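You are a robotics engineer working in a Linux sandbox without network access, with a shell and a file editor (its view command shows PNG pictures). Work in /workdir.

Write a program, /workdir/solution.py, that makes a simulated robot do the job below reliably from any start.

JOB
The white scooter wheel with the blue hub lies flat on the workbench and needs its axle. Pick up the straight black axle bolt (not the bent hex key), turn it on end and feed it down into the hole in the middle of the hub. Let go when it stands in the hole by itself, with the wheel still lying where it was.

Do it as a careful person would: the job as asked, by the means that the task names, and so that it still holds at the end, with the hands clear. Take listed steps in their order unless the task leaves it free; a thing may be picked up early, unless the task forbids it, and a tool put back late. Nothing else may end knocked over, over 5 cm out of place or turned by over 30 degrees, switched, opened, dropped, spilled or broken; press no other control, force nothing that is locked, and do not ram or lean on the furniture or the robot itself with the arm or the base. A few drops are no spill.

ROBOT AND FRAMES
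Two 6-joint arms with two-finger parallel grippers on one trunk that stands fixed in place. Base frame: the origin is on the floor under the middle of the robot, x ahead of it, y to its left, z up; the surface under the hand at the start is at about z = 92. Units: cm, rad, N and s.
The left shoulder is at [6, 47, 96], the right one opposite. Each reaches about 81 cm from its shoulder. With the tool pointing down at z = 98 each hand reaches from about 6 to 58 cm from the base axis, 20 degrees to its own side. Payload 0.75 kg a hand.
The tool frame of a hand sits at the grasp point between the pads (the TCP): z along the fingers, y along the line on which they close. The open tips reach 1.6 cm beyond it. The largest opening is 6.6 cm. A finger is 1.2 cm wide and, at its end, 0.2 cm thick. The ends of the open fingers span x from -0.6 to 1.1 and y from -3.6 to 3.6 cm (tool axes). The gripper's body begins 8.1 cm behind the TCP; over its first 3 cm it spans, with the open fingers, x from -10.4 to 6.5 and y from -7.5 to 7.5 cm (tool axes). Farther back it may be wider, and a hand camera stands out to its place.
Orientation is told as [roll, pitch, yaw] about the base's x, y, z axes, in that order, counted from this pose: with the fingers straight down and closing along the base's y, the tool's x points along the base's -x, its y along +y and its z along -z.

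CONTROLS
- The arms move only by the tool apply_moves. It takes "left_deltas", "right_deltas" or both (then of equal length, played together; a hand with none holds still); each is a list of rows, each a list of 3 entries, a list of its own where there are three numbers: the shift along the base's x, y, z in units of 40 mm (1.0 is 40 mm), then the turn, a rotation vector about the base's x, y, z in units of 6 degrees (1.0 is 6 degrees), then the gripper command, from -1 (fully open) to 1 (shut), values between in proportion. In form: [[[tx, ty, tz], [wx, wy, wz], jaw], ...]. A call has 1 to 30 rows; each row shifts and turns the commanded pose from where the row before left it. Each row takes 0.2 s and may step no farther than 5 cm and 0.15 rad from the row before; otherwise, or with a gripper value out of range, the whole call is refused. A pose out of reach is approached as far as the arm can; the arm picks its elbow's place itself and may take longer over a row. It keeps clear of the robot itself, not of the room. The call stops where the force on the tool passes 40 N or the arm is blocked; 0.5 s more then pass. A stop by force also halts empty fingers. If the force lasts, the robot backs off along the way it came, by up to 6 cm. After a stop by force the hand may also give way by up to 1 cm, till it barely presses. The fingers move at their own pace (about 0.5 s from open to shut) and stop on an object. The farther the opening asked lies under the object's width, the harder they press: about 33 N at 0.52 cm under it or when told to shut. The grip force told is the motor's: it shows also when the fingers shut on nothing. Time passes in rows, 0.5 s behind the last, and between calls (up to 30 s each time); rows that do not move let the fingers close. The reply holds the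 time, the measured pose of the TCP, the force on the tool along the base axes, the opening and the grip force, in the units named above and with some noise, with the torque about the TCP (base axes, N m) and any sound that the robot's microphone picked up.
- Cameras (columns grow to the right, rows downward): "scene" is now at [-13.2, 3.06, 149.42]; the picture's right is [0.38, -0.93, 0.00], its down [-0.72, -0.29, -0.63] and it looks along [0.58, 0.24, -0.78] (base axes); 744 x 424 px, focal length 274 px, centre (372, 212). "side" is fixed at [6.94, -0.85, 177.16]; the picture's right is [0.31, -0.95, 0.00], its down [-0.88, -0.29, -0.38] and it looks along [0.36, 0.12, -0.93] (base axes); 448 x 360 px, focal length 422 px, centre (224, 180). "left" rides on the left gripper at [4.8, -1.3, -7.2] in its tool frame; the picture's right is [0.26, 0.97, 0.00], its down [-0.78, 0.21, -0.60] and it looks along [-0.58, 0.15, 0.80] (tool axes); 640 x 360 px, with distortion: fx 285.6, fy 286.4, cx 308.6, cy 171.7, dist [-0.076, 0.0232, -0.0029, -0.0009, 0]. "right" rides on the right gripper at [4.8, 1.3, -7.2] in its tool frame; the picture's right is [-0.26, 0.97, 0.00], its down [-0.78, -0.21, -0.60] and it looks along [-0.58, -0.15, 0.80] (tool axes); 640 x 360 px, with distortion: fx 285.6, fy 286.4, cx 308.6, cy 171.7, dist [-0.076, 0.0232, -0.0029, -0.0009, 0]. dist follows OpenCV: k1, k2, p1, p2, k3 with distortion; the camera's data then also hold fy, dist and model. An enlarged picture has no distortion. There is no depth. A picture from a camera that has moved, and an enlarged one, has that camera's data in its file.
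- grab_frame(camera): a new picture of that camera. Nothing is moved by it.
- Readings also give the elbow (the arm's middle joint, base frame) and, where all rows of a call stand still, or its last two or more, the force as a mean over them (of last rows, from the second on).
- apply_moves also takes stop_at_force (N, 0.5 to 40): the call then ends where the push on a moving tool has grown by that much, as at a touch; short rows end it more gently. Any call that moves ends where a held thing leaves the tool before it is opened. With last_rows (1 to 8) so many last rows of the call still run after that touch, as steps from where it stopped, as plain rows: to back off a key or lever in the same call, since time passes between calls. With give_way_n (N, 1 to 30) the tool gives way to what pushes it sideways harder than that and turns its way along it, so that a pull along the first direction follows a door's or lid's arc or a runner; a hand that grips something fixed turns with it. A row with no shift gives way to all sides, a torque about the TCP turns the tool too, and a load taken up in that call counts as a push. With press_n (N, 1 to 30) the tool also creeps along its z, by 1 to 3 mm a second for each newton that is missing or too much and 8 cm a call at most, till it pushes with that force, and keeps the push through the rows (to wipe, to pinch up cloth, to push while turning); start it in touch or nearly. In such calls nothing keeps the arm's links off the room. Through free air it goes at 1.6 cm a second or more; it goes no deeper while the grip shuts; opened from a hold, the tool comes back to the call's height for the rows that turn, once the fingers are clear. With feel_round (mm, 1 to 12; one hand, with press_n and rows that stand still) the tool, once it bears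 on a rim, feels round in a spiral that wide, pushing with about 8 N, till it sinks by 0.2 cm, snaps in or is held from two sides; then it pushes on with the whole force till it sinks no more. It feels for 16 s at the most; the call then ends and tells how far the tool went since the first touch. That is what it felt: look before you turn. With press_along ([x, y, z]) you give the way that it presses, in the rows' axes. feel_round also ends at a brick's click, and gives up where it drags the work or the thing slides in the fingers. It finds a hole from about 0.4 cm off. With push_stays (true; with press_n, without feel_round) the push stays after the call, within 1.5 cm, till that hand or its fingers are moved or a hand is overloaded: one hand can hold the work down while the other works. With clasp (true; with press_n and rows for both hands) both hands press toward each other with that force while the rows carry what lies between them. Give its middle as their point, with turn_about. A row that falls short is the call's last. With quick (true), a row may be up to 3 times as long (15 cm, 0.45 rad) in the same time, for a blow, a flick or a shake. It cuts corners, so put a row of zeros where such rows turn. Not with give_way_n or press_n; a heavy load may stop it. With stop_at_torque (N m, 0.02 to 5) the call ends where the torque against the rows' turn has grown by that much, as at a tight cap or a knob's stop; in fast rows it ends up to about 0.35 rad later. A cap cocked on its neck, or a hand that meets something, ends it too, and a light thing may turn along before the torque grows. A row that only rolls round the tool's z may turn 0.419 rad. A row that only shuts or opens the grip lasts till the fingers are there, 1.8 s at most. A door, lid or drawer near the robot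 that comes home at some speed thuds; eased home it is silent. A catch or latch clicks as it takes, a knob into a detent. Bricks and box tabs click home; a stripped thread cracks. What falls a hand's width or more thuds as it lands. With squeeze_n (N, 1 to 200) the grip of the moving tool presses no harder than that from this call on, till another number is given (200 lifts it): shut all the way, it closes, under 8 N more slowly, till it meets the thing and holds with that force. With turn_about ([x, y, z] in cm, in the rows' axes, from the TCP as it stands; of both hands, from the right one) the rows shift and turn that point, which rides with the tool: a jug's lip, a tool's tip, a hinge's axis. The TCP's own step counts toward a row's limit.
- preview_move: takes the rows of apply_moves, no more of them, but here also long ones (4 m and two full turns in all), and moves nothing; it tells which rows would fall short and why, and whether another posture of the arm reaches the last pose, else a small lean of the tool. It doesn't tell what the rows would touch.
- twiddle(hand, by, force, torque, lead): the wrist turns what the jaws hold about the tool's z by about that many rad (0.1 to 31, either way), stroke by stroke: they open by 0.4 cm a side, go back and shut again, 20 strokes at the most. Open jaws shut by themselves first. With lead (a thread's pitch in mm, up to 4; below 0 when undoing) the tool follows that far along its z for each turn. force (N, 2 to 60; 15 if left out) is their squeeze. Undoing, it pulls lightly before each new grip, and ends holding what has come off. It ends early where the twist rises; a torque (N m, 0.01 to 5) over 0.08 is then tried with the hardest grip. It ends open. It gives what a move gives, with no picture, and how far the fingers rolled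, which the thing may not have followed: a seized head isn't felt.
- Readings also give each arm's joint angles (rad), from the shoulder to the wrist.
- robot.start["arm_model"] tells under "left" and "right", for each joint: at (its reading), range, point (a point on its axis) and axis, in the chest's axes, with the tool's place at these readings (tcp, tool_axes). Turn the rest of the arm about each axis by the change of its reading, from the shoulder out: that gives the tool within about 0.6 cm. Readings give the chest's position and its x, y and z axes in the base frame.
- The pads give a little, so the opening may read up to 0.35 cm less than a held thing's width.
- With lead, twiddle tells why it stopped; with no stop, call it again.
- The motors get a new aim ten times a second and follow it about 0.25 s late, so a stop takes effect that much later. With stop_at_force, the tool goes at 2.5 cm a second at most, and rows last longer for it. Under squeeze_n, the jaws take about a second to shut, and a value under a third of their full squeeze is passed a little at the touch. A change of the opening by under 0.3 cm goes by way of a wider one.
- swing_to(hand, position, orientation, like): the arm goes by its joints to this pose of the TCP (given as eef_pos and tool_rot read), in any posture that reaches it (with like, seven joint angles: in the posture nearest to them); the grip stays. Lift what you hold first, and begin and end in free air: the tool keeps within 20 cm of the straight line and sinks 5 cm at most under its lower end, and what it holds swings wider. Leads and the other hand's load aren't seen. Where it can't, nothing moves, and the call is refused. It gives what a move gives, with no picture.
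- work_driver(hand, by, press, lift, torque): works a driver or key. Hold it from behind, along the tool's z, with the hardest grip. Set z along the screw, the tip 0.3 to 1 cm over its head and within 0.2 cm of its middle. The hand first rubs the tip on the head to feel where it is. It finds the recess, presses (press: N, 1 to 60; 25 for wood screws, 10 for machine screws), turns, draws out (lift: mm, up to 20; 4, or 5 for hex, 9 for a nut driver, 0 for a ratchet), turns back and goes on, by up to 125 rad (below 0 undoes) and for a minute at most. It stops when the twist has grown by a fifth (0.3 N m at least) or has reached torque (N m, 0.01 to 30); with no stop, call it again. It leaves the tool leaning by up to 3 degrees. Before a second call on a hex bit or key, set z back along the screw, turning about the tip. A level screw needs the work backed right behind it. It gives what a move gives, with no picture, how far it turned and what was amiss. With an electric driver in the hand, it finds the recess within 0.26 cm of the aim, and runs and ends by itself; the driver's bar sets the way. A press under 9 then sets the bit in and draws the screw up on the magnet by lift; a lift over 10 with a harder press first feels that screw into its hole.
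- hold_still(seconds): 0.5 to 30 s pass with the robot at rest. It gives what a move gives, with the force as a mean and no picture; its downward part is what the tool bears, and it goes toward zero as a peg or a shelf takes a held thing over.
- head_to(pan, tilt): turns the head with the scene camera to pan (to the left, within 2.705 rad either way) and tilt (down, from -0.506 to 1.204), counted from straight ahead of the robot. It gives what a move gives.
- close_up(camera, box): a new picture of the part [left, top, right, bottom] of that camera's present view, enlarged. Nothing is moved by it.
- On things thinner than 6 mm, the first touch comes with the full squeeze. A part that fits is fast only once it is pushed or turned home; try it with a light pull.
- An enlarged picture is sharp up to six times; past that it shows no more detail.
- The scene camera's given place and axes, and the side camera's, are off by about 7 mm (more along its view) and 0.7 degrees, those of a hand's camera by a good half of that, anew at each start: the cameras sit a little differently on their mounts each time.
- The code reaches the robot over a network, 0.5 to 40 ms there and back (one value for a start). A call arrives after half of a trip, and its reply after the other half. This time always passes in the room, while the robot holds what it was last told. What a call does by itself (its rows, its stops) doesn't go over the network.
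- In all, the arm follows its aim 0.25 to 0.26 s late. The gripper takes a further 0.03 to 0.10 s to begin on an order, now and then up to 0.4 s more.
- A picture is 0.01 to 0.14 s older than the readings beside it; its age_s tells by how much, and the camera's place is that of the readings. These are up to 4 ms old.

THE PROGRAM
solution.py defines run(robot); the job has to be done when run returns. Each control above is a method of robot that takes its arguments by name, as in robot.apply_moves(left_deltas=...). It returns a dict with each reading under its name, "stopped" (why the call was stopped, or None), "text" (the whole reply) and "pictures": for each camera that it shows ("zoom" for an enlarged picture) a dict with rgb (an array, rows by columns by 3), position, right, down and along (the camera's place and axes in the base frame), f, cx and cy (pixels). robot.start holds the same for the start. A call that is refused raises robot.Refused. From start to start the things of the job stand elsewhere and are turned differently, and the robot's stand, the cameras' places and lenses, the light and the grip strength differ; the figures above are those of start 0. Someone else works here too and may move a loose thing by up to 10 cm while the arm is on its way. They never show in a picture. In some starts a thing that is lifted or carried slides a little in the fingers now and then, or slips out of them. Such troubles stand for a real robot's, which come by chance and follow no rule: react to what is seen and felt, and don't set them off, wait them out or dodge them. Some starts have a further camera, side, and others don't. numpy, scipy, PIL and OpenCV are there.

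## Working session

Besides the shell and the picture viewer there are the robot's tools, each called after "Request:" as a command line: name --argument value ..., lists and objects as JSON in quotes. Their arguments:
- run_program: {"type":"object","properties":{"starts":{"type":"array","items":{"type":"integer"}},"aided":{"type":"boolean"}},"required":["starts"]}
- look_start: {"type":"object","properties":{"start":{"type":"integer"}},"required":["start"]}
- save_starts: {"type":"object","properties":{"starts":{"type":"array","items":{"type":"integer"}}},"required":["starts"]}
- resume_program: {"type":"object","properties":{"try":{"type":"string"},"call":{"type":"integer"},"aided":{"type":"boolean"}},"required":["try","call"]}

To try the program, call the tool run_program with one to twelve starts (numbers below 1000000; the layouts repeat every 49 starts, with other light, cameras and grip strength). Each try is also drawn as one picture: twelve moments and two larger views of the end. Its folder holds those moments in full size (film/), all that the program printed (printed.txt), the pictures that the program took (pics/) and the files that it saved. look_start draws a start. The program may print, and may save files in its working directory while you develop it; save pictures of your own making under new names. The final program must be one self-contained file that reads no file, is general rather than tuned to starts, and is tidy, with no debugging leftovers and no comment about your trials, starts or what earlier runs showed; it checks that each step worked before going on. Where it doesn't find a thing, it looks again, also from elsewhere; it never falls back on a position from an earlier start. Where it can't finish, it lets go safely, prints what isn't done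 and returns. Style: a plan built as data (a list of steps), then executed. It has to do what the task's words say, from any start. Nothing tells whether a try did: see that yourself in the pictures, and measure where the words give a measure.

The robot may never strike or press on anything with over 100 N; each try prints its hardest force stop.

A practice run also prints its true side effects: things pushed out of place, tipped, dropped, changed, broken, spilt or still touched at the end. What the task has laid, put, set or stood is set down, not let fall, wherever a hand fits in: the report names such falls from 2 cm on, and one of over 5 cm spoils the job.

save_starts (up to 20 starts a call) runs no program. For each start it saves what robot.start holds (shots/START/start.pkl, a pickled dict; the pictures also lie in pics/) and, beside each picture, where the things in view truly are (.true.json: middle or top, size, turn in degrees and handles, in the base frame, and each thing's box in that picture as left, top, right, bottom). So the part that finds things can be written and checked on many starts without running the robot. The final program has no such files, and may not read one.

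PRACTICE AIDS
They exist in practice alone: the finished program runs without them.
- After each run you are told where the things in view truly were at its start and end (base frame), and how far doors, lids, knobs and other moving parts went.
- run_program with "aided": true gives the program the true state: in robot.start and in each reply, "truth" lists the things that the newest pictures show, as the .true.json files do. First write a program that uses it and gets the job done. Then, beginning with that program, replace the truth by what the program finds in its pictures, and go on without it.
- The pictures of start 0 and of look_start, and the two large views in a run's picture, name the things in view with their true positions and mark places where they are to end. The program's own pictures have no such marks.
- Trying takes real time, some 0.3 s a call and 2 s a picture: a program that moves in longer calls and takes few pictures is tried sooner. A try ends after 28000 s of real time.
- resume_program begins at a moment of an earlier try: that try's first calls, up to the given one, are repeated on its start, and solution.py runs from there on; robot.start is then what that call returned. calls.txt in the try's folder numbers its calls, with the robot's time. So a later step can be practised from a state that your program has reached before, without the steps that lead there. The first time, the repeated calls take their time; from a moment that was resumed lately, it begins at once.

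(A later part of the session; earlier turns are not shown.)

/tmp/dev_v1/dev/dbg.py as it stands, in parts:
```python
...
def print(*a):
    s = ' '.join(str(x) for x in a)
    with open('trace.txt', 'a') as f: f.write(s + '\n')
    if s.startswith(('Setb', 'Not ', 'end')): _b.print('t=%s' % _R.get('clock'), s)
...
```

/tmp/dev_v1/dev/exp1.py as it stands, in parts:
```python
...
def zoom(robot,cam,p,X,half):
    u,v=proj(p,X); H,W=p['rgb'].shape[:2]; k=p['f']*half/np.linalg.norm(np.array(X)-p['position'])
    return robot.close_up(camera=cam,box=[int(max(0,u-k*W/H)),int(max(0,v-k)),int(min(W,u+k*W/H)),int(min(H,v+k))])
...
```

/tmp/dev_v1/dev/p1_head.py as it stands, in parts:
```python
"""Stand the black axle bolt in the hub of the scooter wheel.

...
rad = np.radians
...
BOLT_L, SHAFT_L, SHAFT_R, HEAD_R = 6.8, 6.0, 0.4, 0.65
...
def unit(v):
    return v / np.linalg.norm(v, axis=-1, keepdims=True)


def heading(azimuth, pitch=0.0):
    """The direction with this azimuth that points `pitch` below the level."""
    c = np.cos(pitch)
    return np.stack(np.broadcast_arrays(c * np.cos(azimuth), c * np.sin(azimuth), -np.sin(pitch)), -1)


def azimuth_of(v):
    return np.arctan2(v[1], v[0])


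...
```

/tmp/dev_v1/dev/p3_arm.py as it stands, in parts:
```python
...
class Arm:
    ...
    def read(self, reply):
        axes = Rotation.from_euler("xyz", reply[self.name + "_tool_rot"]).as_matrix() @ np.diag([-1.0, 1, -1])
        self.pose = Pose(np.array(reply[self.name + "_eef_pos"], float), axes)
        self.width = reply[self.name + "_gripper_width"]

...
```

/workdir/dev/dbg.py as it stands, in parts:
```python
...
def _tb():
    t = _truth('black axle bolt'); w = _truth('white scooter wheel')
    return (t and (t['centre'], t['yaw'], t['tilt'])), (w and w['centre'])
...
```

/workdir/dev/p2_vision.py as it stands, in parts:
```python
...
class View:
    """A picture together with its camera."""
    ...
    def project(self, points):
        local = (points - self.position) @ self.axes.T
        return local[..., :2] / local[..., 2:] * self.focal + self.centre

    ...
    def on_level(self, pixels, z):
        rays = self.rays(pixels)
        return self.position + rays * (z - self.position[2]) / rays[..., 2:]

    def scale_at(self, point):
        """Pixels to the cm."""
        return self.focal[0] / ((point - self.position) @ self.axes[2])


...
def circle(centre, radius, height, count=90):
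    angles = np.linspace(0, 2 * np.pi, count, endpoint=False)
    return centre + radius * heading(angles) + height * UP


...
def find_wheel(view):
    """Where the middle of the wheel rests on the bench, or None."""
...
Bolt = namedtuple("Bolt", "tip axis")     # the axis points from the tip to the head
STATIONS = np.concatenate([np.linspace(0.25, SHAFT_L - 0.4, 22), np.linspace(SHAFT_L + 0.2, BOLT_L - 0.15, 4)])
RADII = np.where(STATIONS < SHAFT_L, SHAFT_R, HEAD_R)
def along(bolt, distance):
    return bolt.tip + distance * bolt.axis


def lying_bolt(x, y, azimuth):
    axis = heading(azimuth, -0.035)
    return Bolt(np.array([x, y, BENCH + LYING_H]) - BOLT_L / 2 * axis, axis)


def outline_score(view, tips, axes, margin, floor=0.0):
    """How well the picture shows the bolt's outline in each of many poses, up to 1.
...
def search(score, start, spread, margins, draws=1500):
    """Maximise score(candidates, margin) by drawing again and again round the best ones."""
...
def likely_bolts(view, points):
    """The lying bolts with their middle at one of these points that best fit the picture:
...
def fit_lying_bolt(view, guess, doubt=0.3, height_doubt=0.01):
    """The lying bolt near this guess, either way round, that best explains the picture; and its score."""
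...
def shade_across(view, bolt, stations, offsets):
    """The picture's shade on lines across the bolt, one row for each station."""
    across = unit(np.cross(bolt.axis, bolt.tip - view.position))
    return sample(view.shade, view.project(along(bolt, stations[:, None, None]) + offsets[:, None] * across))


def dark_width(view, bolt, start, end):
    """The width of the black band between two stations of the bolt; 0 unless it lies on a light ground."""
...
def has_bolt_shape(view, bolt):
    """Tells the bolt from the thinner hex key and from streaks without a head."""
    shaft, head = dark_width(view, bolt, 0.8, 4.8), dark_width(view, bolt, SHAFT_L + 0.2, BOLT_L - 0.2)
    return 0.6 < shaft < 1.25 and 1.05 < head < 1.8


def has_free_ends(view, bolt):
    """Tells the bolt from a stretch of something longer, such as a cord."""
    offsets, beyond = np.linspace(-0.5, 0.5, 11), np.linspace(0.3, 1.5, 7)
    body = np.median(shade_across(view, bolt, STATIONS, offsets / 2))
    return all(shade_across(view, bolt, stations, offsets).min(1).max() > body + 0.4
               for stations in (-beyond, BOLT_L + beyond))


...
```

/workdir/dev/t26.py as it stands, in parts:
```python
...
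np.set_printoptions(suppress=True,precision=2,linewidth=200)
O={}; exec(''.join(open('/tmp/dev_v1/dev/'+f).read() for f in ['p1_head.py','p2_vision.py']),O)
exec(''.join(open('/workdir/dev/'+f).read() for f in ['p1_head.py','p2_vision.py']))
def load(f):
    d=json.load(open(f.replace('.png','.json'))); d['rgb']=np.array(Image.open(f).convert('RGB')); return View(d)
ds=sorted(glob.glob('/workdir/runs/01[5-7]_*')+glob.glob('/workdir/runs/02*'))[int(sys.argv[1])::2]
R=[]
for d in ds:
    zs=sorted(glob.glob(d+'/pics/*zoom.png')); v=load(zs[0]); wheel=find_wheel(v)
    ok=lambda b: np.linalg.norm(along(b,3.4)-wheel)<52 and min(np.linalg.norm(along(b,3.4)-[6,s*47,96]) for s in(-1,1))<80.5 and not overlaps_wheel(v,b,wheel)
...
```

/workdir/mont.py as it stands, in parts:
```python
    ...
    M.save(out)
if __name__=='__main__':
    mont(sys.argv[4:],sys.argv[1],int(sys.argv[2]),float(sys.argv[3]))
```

```bash
cd /workdir; cat > dev/t27.py <<'EOF'
# dataset of head close-ups of the lying bolt, with its true direction
import glob,re,json,pickle,time,sys,os,numpy as np
from PIL import Image
exec(''.join(open('/workdir/dev/'+f).read() for f in ['p1_head.py','p2_vision.py']))
def load(f):
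    d=json.load(open(f.replace('.png','.json'))); d['rgb']=np.array(Image.open(f).convert('RGB')); return View(d)
def truth(s):
    th={}
    for f in glob.glob(f'/workdir/shots/{s%49}/pics/*.true.json'):
        for t in json.load(open(f))['things']: th[t['name']]=t
    return th
out=[]
for d in sorted(glob.glob('/workdir/runs/01[0-9]_*')+glob.glob('/workdir/runs/02*')):
    s=int(d.split('start')[1]); th=truth(s)
    zs=sorted(glob.glob(d+'/pics/*zoom.png'))
    if not zs: continue
    wheel=find_wheel(load(zs[0]))
    if wheel is None: continue
    b=th['black axle bolt']; off=wheel[:2]-th['white scooter wheel']['centre'][:2]
    g=lying_bolt(*(b['centre'][:2]+off),rad(b['yaw']+180))
    for z in zs[1:(20 if s%49==45 else 4)]:
        v=load(z)
        if v.position[2]<135 or not 25<v.scale_at(along(g,3.4))<36 or np.linalg.norm(v.project(along(g,3.4))-v.size/2)>45: continue
        f,val=fit_lying_bolt(v,g,0.5)
        if val>.35 and abs(f.axis@g.axis)>.98:
            if f.axis@g.axis<0: f=lying_bolt(*along(f,3.4)[:2],azimuth_of(-f.axis))
            out.append((z,tuple(f))); 
            if s%49!=45: break
pickle.dump(out,open('/tmp/closeups.pkl','wb')); print(len(out))
EOF
OMP_NUM_THREADS=1 timeout 570 python3 dev/t27.py
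cat > dev/t28.py <<'EOF'
import glob,re,json,pickle,time,sys,os,numpy as np
from PIL import Image
np.set_printoptions(suppress=True,precision=2,linewidth=200)
exec(''.join(open('/workdir/dev/'+f).read() for f in ['p1_head.py','p2_vision.py']))
def load(f):
    d=json.load(open(f.replace('.png','.json'))); d['rgb']=np.array(Image.open(f).convert('RGB')); return View(d)
def one(view,guess,flip,doubt=0.3):
    middle, azimuth = along(guess, BOLT_L / 2), azimuth_of(guess.axis)+flip
    def poses(x):
        axes = heading(x[:, 2], -0.035); return middle + x[:, :2] @ np.eye(3)[:2] - BOLT_L / 2 * axes, axes
    margins = np.maximum(np.geomspace(0.25, 0.05, 16), max(0.11, 1.0 / view.scale_at(middle)))
    x,val=search(lambda x,m: outline_score(view,*poses(x),m),[0,0,azimuth],[doubt,doubt,.1],margins,1200)
    t,a=poses(x[None]); return Bolt(t[0],a[0]),val
if __name__=='__main__':
    R=[]
    for z,b in pickle.load(open('/tmp/closeups.pkl','rb')):
        v=load(z); b=Bolt(*b); r,vr=one(v,b,0); w,vw=one(v,b,np.pi)
        W=lambda b:(dark_width(v,b,.8,4.8),dark_width(v,b,6.2,6.6))
        R.append((vr,vw,vr-vw,*W(r),*W(w),has_free_ends(v,r)))
        if vr-vw<.07 or not has_free_ends(v,r) or not has_bolt_shape(v,r): print(z[14:],np.array(R[-1]),'az %.0f'%np.degrees(azimuth_of(b.axis)))
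    R=np.array(R); print(np.percentile(R,[0,5,25,50,75,95,100],axis=0))
EOF

```

```text
147
```

```bash
cd /workdir; OMP_NUM_THREADS=1 timeout 570 python3 dev/t28.py
```

```text
011_start28/pics/007_zoom.png [0.61 0.58 0.03 0.7  1.22 0.7  0.72 1.  ] az -21
013_start53/pics/007_zoom.png [0.52 0.45 0.07 1.16 1.18 1.2  1.12 1.  ] az 139
018_start105/pics/007_zoom.png [0.53 0.48 0.05 0.72 1.22 0.7  0.74 1.  ] az 161
025_start143/pics/007_zoom.png [ 0.47  0.51 -0.04  1.    1.14  0.94  1.16  0.  ] az -15
025_start143/pics/016_zoom.png [ 0.47  0.49 -0.02  0.66  1.18  0.92  1.2   0.  ] az -15
025_start143/pics/025_zoom.png [ 0.5   0.52 -0.02  0.92  1.18  0.9   1.18  0.  ] az -15
025_start45/pics/007_zoom.png [0.52 0.44 0.08 0.68 1.18 0.94 1.2  0.  ] az -17
025_start45/pics/013_zoom.png [0.5  0.46 0.04 0.68 1.16 0.9  1.18 0.  ] az -17
025_start45/pics/022_zoom.png [0.5  0.46 0.04 0.94 1.18 0.92 0.94 0.  ] az -17
025_start94/pics/007_zoom.png [0.47 0.45 0.02 0.98 1.2  0.94 1.18 0.  ] az -18
025_start94/pics/015_zoom.png [0.45 0.44 0.02 1.24 1.18 0.94 1.18 0.  ] az -17
025_start94/pics/022_zoom.png [0.51 0.47 0.04 0.94 1.2  0.92 0.96 0.  ] az -18
[[ 0.45  0.43 -0.04  0.66  1.14  0.66  0.68  0.  ]
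 [ 0.52  0.45  0.04  0.68  1.18  0.68  0.7   0.  ]
 [ 0.65  0.51  0.14  0.7   1.2   0.7   0.72  1.  ]
 [ 0.79  0.59  0.18  0.74  1.22  0.74  0.74  1.  ]
 [ 0.82  0.63  0.21  0.92  1.26  0.94  0.85  1.  ]
 [ 0.86  0.67  0.24  1.    1.49  1.03  1.11  1.  ]
 [ 0.87  0.68  0.26  1.24  1.66  1.2   1.2   1.  ]]
```

```bash
cd /workdir; cat > /tmp/v.py <<'EOF'
import sys; sys.path.insert(0,'/workdir/dev')
from t28 import *
T=[]
for z,b in pickle.load(open('/tmp/closeups.pkl','rb')):
    if not any(k in z for k in ['143/pics/007','94/pics/015','start28/pics/007','start53/pics/007']): continue
    v=load(z); b=Bolt(*b); r,vr=one(v,b,0); w,vw=one(v,b,np.pi)
    c=v.project(along(r,3.4)).astype(int); K=2
    x0,y0=c-[90,110]
    crop=lambda im: cv2.resize(im[y0:y0+220,x0:x0+180],None,fx=K,fy=K,interpolation=cv2.INTER_CUBIC)
    a=crop(np.clip(v.rgb*1.8,0,255).astype(np.uint8)); s=crop(np.clip((v.shade-2)*90,0,255).astype(np.uint8)); s=np.dstack([s]*3).copy()
    for bb,col in((r,(0,255,0)),(w,(255,0,0))):
        across=unit(np.cross(bb.axis,along(bb,3.4)-v.position))
        for sg in(-1,1):
            for p in v.project(along(bb,STATIONS[:,None])+sg*RADII[:,None]*across): cv2.circle(s,tuple(((p-[x0,y0])*K).round().astype(int).tolist()),1,col,-1)
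    T.append(np.vstack([a,s]))
Image.fromarray(np.hstack(T)).save('/tmp/m.png')
EOF
python3 /tmp/v.py
```

```text
(no output)
```

View /tmp/m.png

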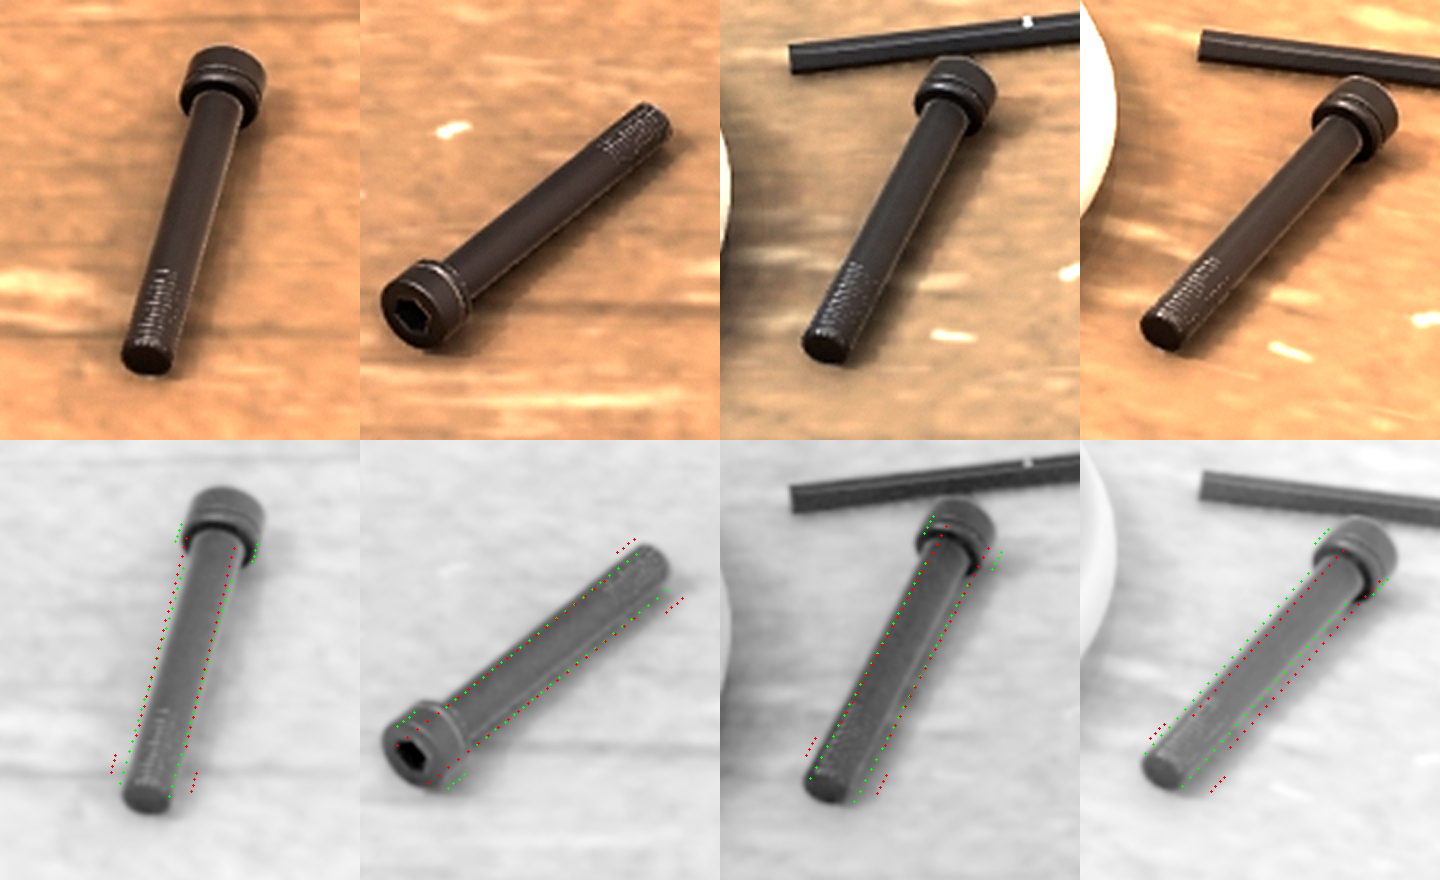

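```bash
cd /workdir; cat > dev/t29.py <<'EOF'
import sys; sys.path.insert(0,'/workdir/dev')
from t28 import *
def excess(v,b,e0=.1,e1=.7,w=.8):
    ends,off=np.linspace(e0,e1,5),np.linspace(-w,w,17)
    return shade_across(v,b,ends,off).mean()-shade_across(v,b,BOLT_L-ends,off).mean()
def free(v,b,far):
    offsets, beyond = np.linspace(-0.5, 0.5, 11), np.arange(0.3, far+.01, .2)
    body = np.median(shade_across(v, b, STATIONS, offsets / 2))
    return [shade_across(v, b, s, offsets).min(1).max() - body for s in (-beyond, BOLT_L + beyond)]
if __name__=='__main__':
    R=[]
    for z,b in pickle.load(open('/tmp/closeups.pkl','rb')):
        v=load(z); b=Bolt(*b); r,vr=one(v,b,0); w,vw=one(v,b,np.pi)
        R.append((vr-vw,excess(v,r),excess(v,w),excess(v,r,.2,.8,.7),excess(v,w,.2,.8,.7),*free(v,r,1.5),*free(v,r,2.5),*free(v,r,3.1)))
        if vr-vw<.07 or R[-1][1]<.3: print(z[14:],np.array(R[-1]))
    R=np.array(R); print(np.percentile(R,[0,5,25,50,75,95,100],axis=0))
EOF
cat > dev/t30.py <<'EOF'
# false candidates: everything bolt-like in overviews, close-ups and hand views that is not the bolt
import sys; sys.path.insert(0,'/workdir/dev')
from t29 import *
def truth(s):
    th={}
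    for f in glob.glob(f'/workdir/shots/{s%49}/pics/*.true.json'):
        for t in json.load(open(f))['things']: th[t['name']]=t
    return th
for d in sorted(glob.glob('/workdir/runs/01[5-9]_*')+glob.glob('/workdir/runs/02*'))[int(sys.argv[1])::2]:
    s=int(d.split('start')[1]); th=truth(s); zs=sorted(glob.glob(d+'/pics/*zoom.png'))
    if not zs: continue
    wheel=find_wheel(load(zs[0])); off=wheel[:2]-th['white scooter wheel']['centre'][:2]; tb=th['black axle bolt']['centre'][:2]+off
    for z in zs:
        v=load(z)
        if v.position[2]<135: continue
        c=v.on_level(v.size/2,92.55)
        if not 25<v.scale_at(c)<36 or np.linalg.norm(c[:2]-wheel[:2]-(c[:2]-v.position[:2])*4/(v.position[2]-92.55))<2 or np.linalg.norm(c[:2]-tb)<1.5: continue
        for g in likely_bolts(v,c+np.array([[x,y,0] for x in(-.3,0,.3) for y in(-.3,0,.3)])):
            b,val=fit_lying_bolt(v,g)
            if val>.42 and has_bolt_shape(v,b): print(z[14:],along(b,3.4)[:2]-wheel[:2],'%.2f'%val,'ex %.2f'%excess(v,b),np.array([*free(v,b,1.5),*free(v,b,2.5),*free(v,b,3.1)]),flush=True)
EOF
export OMP_NUM_THREADS=1; python3 dev/t29.py; (timeout 450 python3 dev/t30.py 0 > /tmp/a0 2>&1 &); timeout 450 python3 dev/t30.py 1 > /tmp/a1 2>&1; sleep 15; cat /tmp/a0 /tmp/a1 | sort
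```

```text
010_start14/pics/006_zoom.png [ 0.2   0.28 -0.32  0.33 -0.38  0.99  1.03  0.99  1.06  0.99  1.06]
010_start19/pics/007_zoom.png [ 0.11  0.25 -0.25  0.24 -0.28  1.1   1.32  1.14  1.45  1.14  1.45]
010_start9/pics/007_zoom.png [ 0.21  0.28 -0.21  0.31 -0.28  1.14  1.3   1.26  1.32  1.27  1.32]
011_start28/pics/007_zoom.png [ 0.03  0.35 -0.33  0.37 -0.3   1.35  1.26  1.41  1.26  1.44  1.26]
013_start53/pics/007_zoom.png [ 0.07  0.46 -0.58  0.36 -0.6   1.26  1.24  1.28  1.28  1.32  1.28]
013_start58/pics/007_zoom.png [ 0.22  0.27 -0.11  0.3  -0.25  1.14  1.31  1.26  1.33  1.29  1.33]
015_start68/pics/007_zoom.png [ 0.18  0.29 -0.31  0.29 -0.35  1.1   1.34  1.1   1.46  1.1   1.5 ]
016_start68/pics/007_zoom.png [ 0.18  0.29 -0.31  0.29 -0.35  1.1   1.34  1.1   1.46  1.1   1.5 ]
017_start107/pics/007_zoom.png [ 0.15  0.3  -0.24  0.32 -0.3   1.17  1.32  1.27  1.37  1.3   1.37]
018_start105/pics/007_zoom.png [ 0.05  0.33 -0.52  0.27 -0.51  1.33  1.35  1.43  1.43  1.43  1.47]
019_start117/pics/007_zoom.png [ 0.2   0.23 -0.24  0.26 -0.29  1.11  1.3   1.11  1.45  1.11  1.49]
025_start143/pics/007_zoom.png [-0.04  0.38 -0.39  0.41 -0.43  1.36  0.08  1.36  1.47  1.36  1.47]
025_start143/pics/016_zoom.png [-0.02  0.32 -0.38  0.38 -0.44  1.39 -0.1   1.39  1.51  1.39  1.51]
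025_start143/pics/025_zoom.png [-0.02  0.43 -0.35  0.43 -0.39  1.39 -0.08  1.39  1.28  1.39  1.47]
025_start45/pics/013_zoom.png [ 0.04  0.37 -0.41  0.45 -0.48  1.31 -0.08  1.31  1.4   1.31  1.4 ]
025_start45/pics/022_zoom.png [ 0.04  0.41 -0.52  0.47 -0.57  1.31 -0.07  1.31  1.37  1.31  1.39]
025_start79/pics/007_zoom.png [ 0.17  0.29 -0.4   0.29 -0.41  1.32  1.19  1.32  1.37  1.32  1.37]
025_start94/pics/007_zoom.png [ 0.02  0.42 -0.43  0.48 -0.47  1.28  0.08  1.28  1.37  1.28  1.37]
025_start94/pics/015_zoom.png [ 0.02  0.39 -0.52  0.45 -0.57  1.27 -0.09  1.27  1.35  1.27  1.35]
025_start94/pics/022_zoom.png [ 0.04  0.41 -0.45  0.46 -0.49  1.27  0.07  1.27  1.34  1.27  1.35]
[[-0.04  0.23 -0.71  0.24 -0.73  0.92 -0.1   0.92  0.92  0.92  0.92]
 [ 0.04  0.29 -0.56  0.27 -0.62  1.1   0.08  1.1   1.    1.1   1.01]
 [ 0.14  0.35 -0.46  0.36 -0.51  1.25  1.2   1.28  1.28  1.3   1.3 ]
 [ 0.18  0.41 -0.39  0.44 -0.43  1.35  1.32  1.38  1.38  1.38  1.39]
 [ 0.21  0.46 -0.31  0.49 -0.33  1.41  1.4   1.44  1.46  1.45  1.48]
 [ 0.24  0.52 -0.24  0.56 -0.19  1.55  1.52  1.56  1.52  1.56  1.54]
 [ 0.26  0.65  0.05  0.62 -0.1   1.61  1.57  1.62  1.57  1.62  1.57]]
015_start52/pics/084_zoom.png [-13.16 -25.57] 0.63 ex 0.41 [1.28 1.31 1.28 1.37 1.28 1.38]
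015_start52/pics/100_zoom.png [-16.41 -34.84] 0.58 ex 0.33 [1.13 1.25 1.17 1.34 1.17 1.34]
015_start52/pics/144_zoom.png [-13.01 -25.74] 0.62 ex 0.38 [1.25 1.35 1.25 1.38 1.25 1.38]
015_start63/pics/017_zoom.png [  0.36 -15.48] 0.87 ex 0.41 [1.15 1.23 1.15 1.23 1.22 1.23]
015_start63/pics/063_zoom.png [  0.8  -18.16] 0.65 ex 0.50 [1.12 1.   1.12 1.2  1.12 1.2 ]
015_start64/pics/052_zoom.png [-13.79  -3.86] 0.86 ex 0.34 [1.38 1.44 1.38 1.53 1.38 1.54]
015_start65/pics/020_zoom.png [-14.56  -5.26] 0.86 ex 0.49 [1.36 1.45 1.45 1.45 1.45 1.45]
015_start65/pics/062_zoom.png [-14.44  -3.87] 0.88 ex 0.47 [1.33 1.42 1.38 1.42 1.39 1.42]
015_start66/pics/055_zoom.png [-11.24 -16.21] 0.76 ex 0.45 [1.36 1.51 1.36 1.51 1.4  1.51]
015_start67/pics/041_zoom.png [-13.38 -15.68] 0.87 ex 0.54 [1.48 1.48 1.49 1.53 1.49 1.53]
015_start67/pics/089_zoom.png [-16.17 -15.95] 0.83 ex 0.39 [1.38 1.25 1.38 1.3  1.38 1.3 ]
015_start67/pics/120_zoom.png [-15.71 -16.12] 0.84 ex 0.40 [1.43 1.3  1.43 1.35 1.43 1.37]
015_start68/pics/018_zoom.png [ -1.48 -28.82] 0.73 ex 0.41 [1.18 1.21 1.18 1.33 1.18 1.34]
015_start68/pics/048_zoom.png [ -1.17 -28.78] 0.76 ex 0.42 [1.19 1.28 1.19 1.34 1.19 1.34]
015_start71/pics/018_zoom.png [ -6.83 -11.82] 0.70 ex 0.44 [1.43 1.3  1.43 1.3  1.43 1.36]
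015_start71/pics/062_zoom.png [-10.84 -13.44] 0.78 ex 0.45 [1.56 1.38 1.59 1.44 1.59 1.45]
015_start72/pics/021_zoom.png [-12.39 -11.83] 0.83 ex 0.32 [1.15 1.25 1.2  1.31 1.25 1.31]
016_start100/pics/055_zoom.png [-12.88  -4.47] 0.80 ex 0.39 [1.51 1.51 1.51 1.62 1.51 1.62]
016_start52/pics/023_zoom.png [  2.55 -22.57] 0.84 ex 0.39 [1.16 1.02 1.17 1.02 1.17 1.02]
016_start52/pics/028_zoom.png [  2.54 -22.57] 0.84 ex 0.38 [1.16 1.02 1.18 1.02 1.18 1.02]
016_start52/pics/032_zoom.png [  2.55 -22.58] 0.84 ex 0.39 [1.17 1.02 1.18 1.03 1.18 1.03]
016_start52/pics/036_zoom.png [  2.55 -22.57] 0.84 ex 0.38 [1.16 1.02 1.17 1.02 1.17 1.02]
016_start52/pics/041_zoom.png [  2.54 -22.58] 0.84 ex 0.38 [1.16 1.01 1.17 1.02 1.17 1.02]
016_start52/pics/045_zoom.png [  2.54 -22.58] 0.84 ex 0.39 [1.15 1.02 1.18 1.02 1.18 1.02]
016_start52/pics/049_zoom.png [  2.55 -22.57] 0.84 ex 0.39 [1.16 1.02 1.18 1.03 1.18 1.03]
016_start52/pics/053_zoom.png [  2.55 -22.57] 0.84 ex 0.38 [1.15 1.02 1.17 1.02 1.17 1.02]
016_start52/pics/057_zoom.png [  2.55 -22.57] 0.84 ex 0.39 [1.16 1.01 1.17 1.02 1.17 1.02]
016_start64/pics/047_zoom.png [-13.75  -4.05] 0.86 ex 0.34 [1.4  1.45 1.4  1.54 1.4  1.56]
016_start75/pics/046_zoom.png [-15.79  -5.72] 0.84 ex 0.36 [1.37 1.4  1.37 1.45 1.37 1.45]
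016_start76/pics/055_zoom.png [-16.16 -15.29] 0.66 ex 0.44 [1.41 1.38 1.41 1.38 1.48 1.38]
016_start78/pics/033_zoom.png [ -3.55 -18.36] 0.67 ex 0.34 [1.16 1.43 1.27 1.43 1.41 1.43]
016_start78/pics/077_zoom.png [ -8.16 -12.6 ] 0.85 ex 0.39 [1.28 1.42 1.35 1.44 1.35 1.44]
016_start98/pics/022_zoom.png [-15.05 -11.59] 0.82 ex 0.45 [1.45 1.34 1.49 1.44 1.49 1.44]
016_start98/pics/065_zoom.png [-17.03 -10.08] 0.85 ex 0.43 [1.35 1.25 1.35 1.25 1.35 1.27]
016_start99/pics/018_zoom.png [-15.24 -12.17] 0.64 ex 0.32 [1.18 1.26 1.23 1.29 1.24 1.29]
016_start99/pics/046_zoom.png [-15.24 -12.17] 0.64 ex 0.32 [1.18 1.25 1.23 1.29 1.24 1.29]
016_start99/pics/094_zoom.png [-17.77 -11.87] 0.77 ex 0.43 [1.26 1.23 1.28 1.3  1.33 1.3 ]
017_start101/pics/053_zoom.png [ -8.86 -19.  ] 0.68 ex 0.47 [1.41 1.42 1.41 1.48 1.43 1.48]
017_start102/pics/050_zoom.png [-12.65  -7.62] 0.60 ex 0.49 [1.39 1.24 1.39 1.4  1.39 1.4 ]
017_start107/pics/052_zoom.png [-13.34 -15.02] 0.78 ex 0.54 [1.5  1.47 1.61 1.47 1.61 1.47]
017_start107/pics/063_zoom.png [-14.67  -5.19] 0.78 ex 0.38 [1.45 1.35 1.54 1.48 1.55 1.48]
017_start115/pics/049_zoom.png [-11.77 -15.92] 0.77 ex 0.46 [1.39 1.46 1.39 1.46 1.41 1.46]
017_start124/pics/038_zoom.png [-14.93  -3.33] 0.86 ex 0.32 [1.24 1.29 1.24 1.34 1.24 1.34]
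017_start52/pics/020_zoom.png [ -7.42 -21.74] 0.86 ex 0.35 [1.19 1.27 1.21 1.36 1.21 1.36]
017_start52/pics/063_zoom.png [ -9.7  -19.91] 0.75 ex 0.43 [1.36 1.32 1.39 1.42 1.39 1.44]
017_start52/pics/094_zoom.png [-18.42 -10.71] 0.83 ex 0.46 [1.3  1.28 1.38 1.34 1.39 1.36]
018_start103/pics/045_zoom.png [-14.57  -6.94] 0.61 ex 0.34 [1.16 1.28 1.25 1.28 1.29 1.28]
018_start104/pics/021_zoom.png [-12.15 -33.15] 0.57 ex 0.35 [1.07 1.2  1.07 1.35 1.07 1.35]
018_start105/pics/039_zoom.png [-18.77  -1.8 ] 0.60 ex 0.28 [1.37 1.31 1.37 1.34 1.37 1.34]
018_start105/pics/074_zoom.png [11.73  3.94] 0.75 ex 0.57 [1.27 1.35 1.3  1.4  1.3  1.45]
018_start105/pics/118_zoom.png [-4.46 13.  ] 0.77 ex 0.51 [1.17 1.16 1.19 1.23 1.21 1.23]
018_start106/pics/020_zoom.png [-20.2 -19.4] 0.66 ex 0.37 [1.32 1.37 1.32 1.37 1.32 1.37]
018_start108/pics/052_zoom.png [-10.96 -13.4 ] 0.79 ex 0.43 [1.46 1.31 1.48 1.35 1.48 1.35]
018_start108/pics/084_zoom.png [-0.1  -9.15] 0.83 ex 0.39 [1.34 1.41 1.45 1.45 1.45 1.45]
018_start108/pics/131_zoom.png [-16.55  -1.3 ] 0.84 ex 0.42 [1.26 1.4  1.32 1.4  1.41 1.4 ]
018_start109/pics/043_zoom.png [24.67 44.92] 0.47 ex 0.02 [-0.06 -0.01 -0.06 -0.01 -0.06 -0.01]
018_start109/pics/109_zoom.png [-13.91  -3.43] 0.79 ex 0.37 [1.54 1.57 1.54 1.57 1.54 1.6 ]
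018_start111/pics/046_zoom.png [-14.19 -16.69] 0.85 ex 0.38 [1.31 1.34 1.36 1.36 1.39 1.36]
018_start112/pics/017_zoom.png [ -4.87 -19.94] 0.85 ex 0.44 [1.26 1.2  1.26 1.21 1.26 1.21]
018_start112/pics/063_zoom.png [-14.56  -2.47] 0.87 ex 0.35 [1.36 1.37 1.36 1.41 1.36 1.44]
018_start113/pics/053_zoom.png [-13.59  -3.81] 0.86 ex 0.36 [1.44 1.47 1.44 1.57 1.44 1.57]
018_start113/pics/090_zoom.png [-6.12  8.34] 0.77 ex 0.54 [1.59 1.29 1.59 1.42 1.59 1.42]
018_start113/pics/136_zoom.png [-14.11  12.38] 0.84 ex 0.52 [1.53 1.44 1.61 1.44 1.61 1.45]
018_start114/pics/018_zoom.png [-12.75  -4.29] 0.84 ex 0.32 [1.38 1.35 1.38 1.38 1.41 1.38]
018_start114/pics/042_zoom.png [-12.75  -4.29] 0.84 ex 0.33 [1.38 1.36 1.38 1.39 1.41 1.39]
018_start116/pics/088_zoom.png [ -8.1  -14.19] 0.86 ex 0.56 [1.52 1.41 1.52 1.44 1.57 1.44]
018_start116/pics/130_zoom.png [-13.06 -12.94] 0.87 ex 0.45 [1.46 1.27 1.47 1.31 1.47 1.32]
019_start106/pics/010_zoom.png [ 34.02 -16.26] 0.46 ex 0.09 [ 0.81 -0.15  0.81 -0.15  0.81 -0.15]
019_start106/pics/058_zoom.png [-16.66  -8.4 ] 0.83 ex 0.46 [1.27 1.25 1.29 1.25 1.33 1.28]
019_start106/pics/096_zoom.png [-7.09 -6.07] 0.76 ex 0.27 [1.25 1.38 1.25 1.47 1.27 1.47]
019_start106/pics/130_zoom.png [-7.04 -6.05] 0.75 ex 0.27 [1.21 1.3  1.21 1.41 1.22 1.41]
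019_start110/pics/044_zoom.png [3.28 4.21] 0.85 ex 0.55 [1.3  1.24 1.3  1.25 1.3  1.25]
019_start110/pics/093_zoom.png [3.78 3.6 ] 0.84 ex 0.46 [1.35 1.24 1.35 1.24 1.35 1.24]
019_start111/pics/094_zoom.png [-1.06 -6.57] 0.52 ex 0.20 [1.2  1.38 1.33 1.38 1.33 1.38]
019_start111/pics/098_zoom.png [-0.8  -6.51] 0.53 ex 0.22 [1.19 1.38 1.34 1.38 1.34 1.38]
019_start111/pics/105_zoom.png [-1.55 -6.77] 0.52 ex 0.30 [1.21 1.34 1.28 1.34 1.29 1.34]
019_start111/pics/133_zoom.png [-1.07 -6.59] 0.52 ex 0.19 [1.21 1.38 1.32 1.38 1.32 1.38]
019_start111/pics/137_zoom.png [-0.81 -6.5 ] 0.54 ex 0.22 [1.21 1.4  1.35 1.4  1.35 1.4 ]
019_start111/pics/166_zoom.png [-1.06 -6.59] 0.53 ex 0.21 [1.22 1.4  1.34 1.4  1.34 1.4 ]
019_start111/pics/170_zoom.png [-0.8 -6.5] 0.54 ex 0.22 [1.21 1.39 1.35 1.39 1.35 1.39]
019_start111/pics/200_zoom.png [-1.07 -6.59] 0.51 ex 0.19 [1.22 1.41 1.33 1.41 1.33 1.41]
019_start111/pics/204_zoom.png [-0.76 -6.51] 0.53 ex 0.19 [1.21 1.38 1.35 1.38 1.36 1.38]
019_start111/pics/212_zoom.png [-1.56 -6.78] 0.53 ex 0.30 [1.2  1.33 1.29 1.33 1.29 1.33]
019_start111/pics/236_zoom.png [-1.15 -6.72] 0.51 ex 0.29 [1.2  1.35 1.29 1.35 1.29 1.35]
019_start111/pics/240_zoom.png [-0.79 -6.5 ] 0.54 ex 0.21 [1.2  1.39 1.34 1.39 1.34 1.39]
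019_start111/pics/270_zoom.png [-1.08 -6.58] 0.51 ex 0.22 [1.21 1.38 1.32 1.38 1.32 1.38]
019_start111/pics/274_zoom.png [-0.81 -6.5 ] 0.54 ex 0.21 [1.2  1.38 1.31 1.38 1.33 1.38]
019_start111/pics/281_zoom.png [-1.58 -6.78] 0.52 ex 0.28 [1.2  1.33 1.3  1.33 1.3  1.33]
019_start111/pics/282_zoom.png [ 17.53 -11.1 ] 0.48 ex 0.22 [ 0.9  -0.26  0.9  -0.26  0.9  -0.26]
019_start112/pics/223_zoom.png [6.8  2.71] 0.72 ex 0.37 [1.25 0.19 1.27 0.56 1.29 0.56]
019_start112/pics/281_zoom.png [-12.46   5.42] 0.87 ex 0.33 [1.38 1.4  1.38 1.52 1.38 1.55]
019_start114/pics/042_zoom.png [-4.88 10.5 ] 0.77 ex 0.41 [1.33 1.17 1.36 1.27 1.36 1.27]
019_start117/pics/221_zoom.png [-15.77  -1.86] 0.78 ex 0.31 [1.46 1.5  1.46 1.56 1.46 1.56]
019_start118/pics/119_zoom.png [-14.27   2.03] 0.85 ex 0.48 [1.24 1.24 1.24 1.24 1.3  1.24]
019_start120/pics/023_zoom.png [-13.52 -19.67] 0.65 ex 0.41 [1.36 1.26 1.37 1.26 1.37 1.26]
019_start120/pics/139_zoom.png [-13.52 -19.67] 0.66 ex 0.41 [1.36 1.27 1.37 1.27 1.37 1.27]
019_start120/pics/183_zoom.png [-13.41 -19.63] 0.65 ex 0.41 [1.36 1.2  1.37 1.2  1.37 1.24]
019_start121/pics/040_zoom.png [-15.48 -28.32] 0.85 ex 0.45 [1.39 1.35 1.4  1.35 1.4  1.35]
019_start121/pics/079_zoom.png [-16.73 -25.24] 0.83 ex 0.43 [1.49 1.29 1.49 1.38 1.51 1.38]
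019_start121/pics/117_zoom.png [-1.87 -7.53] 0.57 ex 0.33 [1.29 1.34 1.34 1.37 1.34 1.37]
019_start121/pics/172_zoom.png [-14.26  -3.63] 0.65 ex 0.34 [1.31 1.37 1.35 1.37 1.36 1.37]
020_start122/pics/041_zoom.png [-17.75  -9.66] 0.83 ex 0.33 [1.43 1.54 1.43 1.57 1.43 1.57]
020_start123/pics/018_zoom.png [ -3.5  -20.27] 0.85 ex 0.44 [1.23 1.2  1.23 1.2  1.23 1.25]
020_start123/pics/066_zoom.png [ -5.55 -19.86] 0.75 ex 0.45 [1.38 1.16 1.38 1.41 1.38 1.45]
020_start125/pics/050_zoom.png [-17.24  -9.45] 0.70 ex 0.34 [1.44 1.46 1.44 1.54 1.48 1.54]
020_start125/pics/063_zoom.png [-19.11  -2.4 ] 0.64 ex 0.34 [1.46 1.46 1.49 1.47 1.52 1.47]
020_start125/pics/096_zoom.png [-19.29  -1.66] 0.73 ex 0.34 [1.55 1.47 1.55 1.47 1.55 1.47]
020_start126/pics/018_zoom.png [ -1.88 -10.53] 0.72 ex 0.44 [1.52 1.52 1.56 1.57 1.56 1.57]
020_start126/pics/062_zoom.png [ -5.46 -12.16] 0.72 ex 0.55 [1.44 1.36 1.48 1.36 1.48 1.36]
020_start127/pics/020_zoom.png [-15.56 -23.8 ] 0.69 ex 0.42 [1.35 1.49 1.35 1.49 1.35 1.49]
020_start127/pics/067_zoom.png [-17.13 -21.17] 0.76 ex 0.47 [1.42 1.35 1.47 1.38 1.47 1.38]
020_start127/pics/101_zoom.png [-17.21 -22.73] 0.80 ex 0.49 [1.46 1.38 1.47 1.44 1.48 1.44]
020_start147/pics/041_zoom.png [-15.08  -9.97] 0.80 ex 0.39 [1.43 1.31 1.43 1.37 1.43 1.37]
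020_start147/pics/085_zoom.png [-19.08 -10.06] 0.82 ex 0.44 [1.4  1.37 1.4  1.37 1.4  1.37]
020_start148/pics/017_zoom.png [-10.95   2.49] 0.87 ex 0.49 [1.21 1.15 1.27 1.16 1.27 1.2 ]
020_start149/pics/025_zoom.png [-17.   -4.5] 0.66 ex 0.33 [1.38 1.47 1.41 1.49 1.41 1.53]
020_start150/pics/048_zoom.png [-15.97 -16.44] 0.84 ex 0.57 [1.46 1.37 1.47 1.44 1.47 1.44]
020_start151/pics/021_zoom.png [-8.36 -8.92] 0.58 ex 0.47 [1.24 1.24 1.27 1.3  1.27 1.3 ]
020_start151/pics/078_zoom.png [-13.23  -2.01] 0.81 ex 0.39 [1.5  1.5  1.5  1.53 1.5  1.58]
021_start155/pics/051_zoom.png [-14.63  -5.7 ] 0.86 ex 0.46 [1.35 1.47 1.35 1.47 1.43 1.47]
021_start156/pics/053_zoom.png [-13.05 -11.91] 0.78 ex 0.47 [1.62 1.48 1.62 1.52 1.62 1.52]
021_start156/pics/086_zoom.png [-17.31 -13.94] 0.65 ex 0.41 [1.4  1.29 1.4  1.33 1.4  1.35]
021_start156/pics/133_zoom.png [-16.32 -15.02] 0.71 ex 0.44 [1.53 1.41 1.56 1.41 1.56 1.41]
021_start156/pics/165_zoom.png [-22.57 -13.86] 0.74 ex 0.42 [1.41 0.84 1.41 0.84 1.48 0.84]
021_start156/pics/207_zoom.png [-15.8  -15.37] 0.76 ex 0.47 [1.59 1.45 1.59 1.5  1.59 1.5 ]
021_start157/pics/054_zoom.png [-11.16 -10.14] 0.78 ex 0.43 [1.58 1.45 1.58 1.52 1.6  1.52]
021_start157/pics/085_zoom.png [-15.67 -12.74] 0.67 ex 0.45 [1.38 1.3  1.39 1.35 1.39 1.38]
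021_start159/pics/036_zoom.png [-19.24 -10.17] 0.82 ex 0.49 [1.44 1.34 1.47 1.35 1.47 1.35]
021_start159/pics/076_zoom.png [-17.48  -6.94] 0.85 ex 0.40 [1.33 1.26 1.33 1.26 1.33 1.26]
021_start161/pics/018_zoom.png [-11.49 -24.77] 0.86 ex 0.34 [1.2  1.19 1.2  1.21 1.2  1.21]
021_start162/pics/018_zoom.png [-6.19 -9.03] 0.76 ex 0.45 [1.36 1.34 1.42 1.38 1.42 1.38]
021_start162/pics/064_zoom.png [ -8.34 -12.61] 0.63 ex 0.44 [1.21 1.28 1.24 1.28 1.3  1.28]
021_start163/pics/047_zoom.png [-10.9    5.97] 0.85 ex 0.56 [1.29 1.08 1.35 1.09 1.35 1.09]
021_start164/pics/050_zoom.png [-14.82 -16.44] 0.76 ex 0.46 [1.48 1.32 1.48 1.4  1.48 1.43]
021_start165/pics/060_zoom.png [-15.53 -12.74] 0.84 ex 0.45 [1.24 1.18 1.29 1.28 1.29 1.32]
022_start31/pics/059_zoom.png [-13.36 -24.27] 0.77 ex 0.48 [1.31 1.38 1.31 1.39 1.31 1.39]
022_start34/pics/018_zoom.png [-12.79   1.91] 0.68 ex 0.38 [1.45 1.43 1.45 1.46 1.45 1.46]
022_start38/pics/045_zoom.png [-11.74  -7.27] 0.84 ex 0.34 [1.48 1.53 1.52 1.53 1.52 1.53]
022_start39/pics/051_zoom.png [-14.19  -8.98] 0.72 ex 0.41 [1.37 1.19 1.38 1.32 1.38 1.33]
023_start40/pics/046_zoom.png [-16.56 -15.47] 0.71 ex 0.43 [1.5  1.24 1.5  1.24 1.5  1.27]
023_start41/pics/021_zoom.png [-9.07  0.23] 0.81 ex 0.56 [1.22 1.14 1.23 1.14 1.23 1.2 ]
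023_start42/pics/023_zoom.png [  1.1  -18.77] 0.78 ex 0.56 [1.48 1.36 1.52 1.47 1.52 1.48]
023_start42/pics/062_zoom.png [ -9.06 -12.85] 0.76 ex 0.48 [1.47 1.38 1.47 1.48 1.47 1.48]
023_start43/pics/054_zoom.png [-11.39  -9.41] 0.76 ex 0.44 [1.51 1.41 1.52 1.46 1.53 1.46]
023_start44/pics/034_zoom.png [-15.31 -17.19] 0.84 ex 0.46 [1.3  1.32 1.33 1.39 1.35 1.39]
023_start45/pics/115_zoom.png [-12.93  -4.44] 0.84 ex 0.34 [1.16 1.3  1.19 1.3  1.22 1.3 ]
023_start46/pics/018_zoom.png [-13.1  -16.07] 0.88 ex 0.29 [1.19 1.16 1.19 1.19 1.19 1.19]
023_start46/pics/059_zoom.png [-16.11  -4.3 ] 0.59 ex 0.45 [1.3  1.39 1.31 1.39 1.31 1.39]
023_start47/pics/018_zoom.png [ -3.61 -13.29] 0.87 ex 0.50 [1.37 1.26 1.42 1.35 1.42 1.36]
023_start47/pics/060_zoom.png [-11.24  -9.92] 0.77 ex 0.45 [1.56 1.47 1.58 1.5  1.58 1.51]
023_start48/pics/021_zoom.png [ -0.55 -15.94] 0.56 ex 0.41 [1.2  1.33 1.2  1.35 1.31 1.35]
023_start48/pics/061_zoom.png [-11.77 -10.77] 0.84 ex 0.42 [1.35 1.3  1.35 1.45 1.35 1.45]
024_start44/pics/035_zoom.png [-12.72  -7.11] 0.69 ex 0.49 [1.28 1.21 1.41 1.29 1.41 1.29]
024_start44/pics/067_zoom.png [-13.33  -6.74] 0.66 ex 0.50 [1.24 1.22 1.37 1.24 1.4  1.33]
024_start45/pics/081_zoom.png [-13.44  -4.77] 0.83 ex 0.32 [1.15 1.25 1.18 1.28 1.18 1.28]
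025_start142/pics/023_zoom.png [ -1.38 -15.52] 0.83 ex 0.48 [1.54 1.33 1.54 1.33 1.54 1.44]
025_start142/pics/069_zoom.png [ -4.84 -12.54] 0.79 ex 0.48 [1.48 1.45 1.48 1.51 1.49 1.52]
025_start142/pics/100_zoom.png [-7.06 -9.97] 0.78 ex 0.53 [1.43 1.34 1.45 1.4  1.51 1.4 ]
025_start143/pics/010_zoom.png [ 17.76 -10.65] 0.45 ex 0.24 [ 0.91 -0.2   0.91 -0.19  0.91 -0.19]
025_start143/pics/028_zoom.png [ 17.6  -10.52] 0.48 ex 0.24 [ 0.92 -0.28  0.92 -0.27  0.92 -0.26]
025_start143/pics/070_zoom.png [ 17.75 -10.67] 0.46 ex 0.23 [ 0.91 -0.22  0.91 -0.16  0.91 -0.16]
025_start143/pics/078_zoom.png [ 17.67 -10.53] 0.48 ex 0.24 [ 0.92 -0.29  0.92 -0.26  0.92 -0.26]
025_start143/pics/143_zoom.png [-12.99   7.51] 0.77 ex 0.46 [1.58 1.49 1.58 1.49 1.62 1.49]
025_start143/pics/172_zoom.png [-6.    7.54] 0.74 ex 0.49 [1.44 1.19 1.53 1.22 1.54 1.31]
025_start45/pics/092_zoom.png [-13.41  -4.93] 0.83 ex 0.32 [1.14 1.23 1.16 1.27 1.16 1.27]
025_start79/pics/048_zoom.png [-19.29 -13.43] 0.82 ex 0.27 [1.34 1.38 1.44 1.38 1.44 1.38]
025_start80/pics/052_zoom.png [-10.61 -22.  ] 0.84 ex 0.38 [1.33 1.38 1.33 1.39 1.38 1.39]
025_start82/pics/017_zoom.png [-13.   -12.14] 0.81 ex 0.39 [1.49 1.59 1.54 1.63 1.54 1.63]
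025_start94/pics/025_zoom.png [ 17.81 -11.48] 0.46 ex 0.21 [ 0.84 -0.31  0.84 -0.31  0.84 -0.28]
025_start94/pics/057_zoom.png [ 17.79 -11.02] 0.45 ex 0.19 [ 0.83 -0.27  0.83 -0.27  0.83 -0.26]
025_start94/pics/209_zoom.png [-13.31  -4.86] 0.82 ex 0.30 [1.1  1.2  1.12 1.25 1.12 1.25]
```

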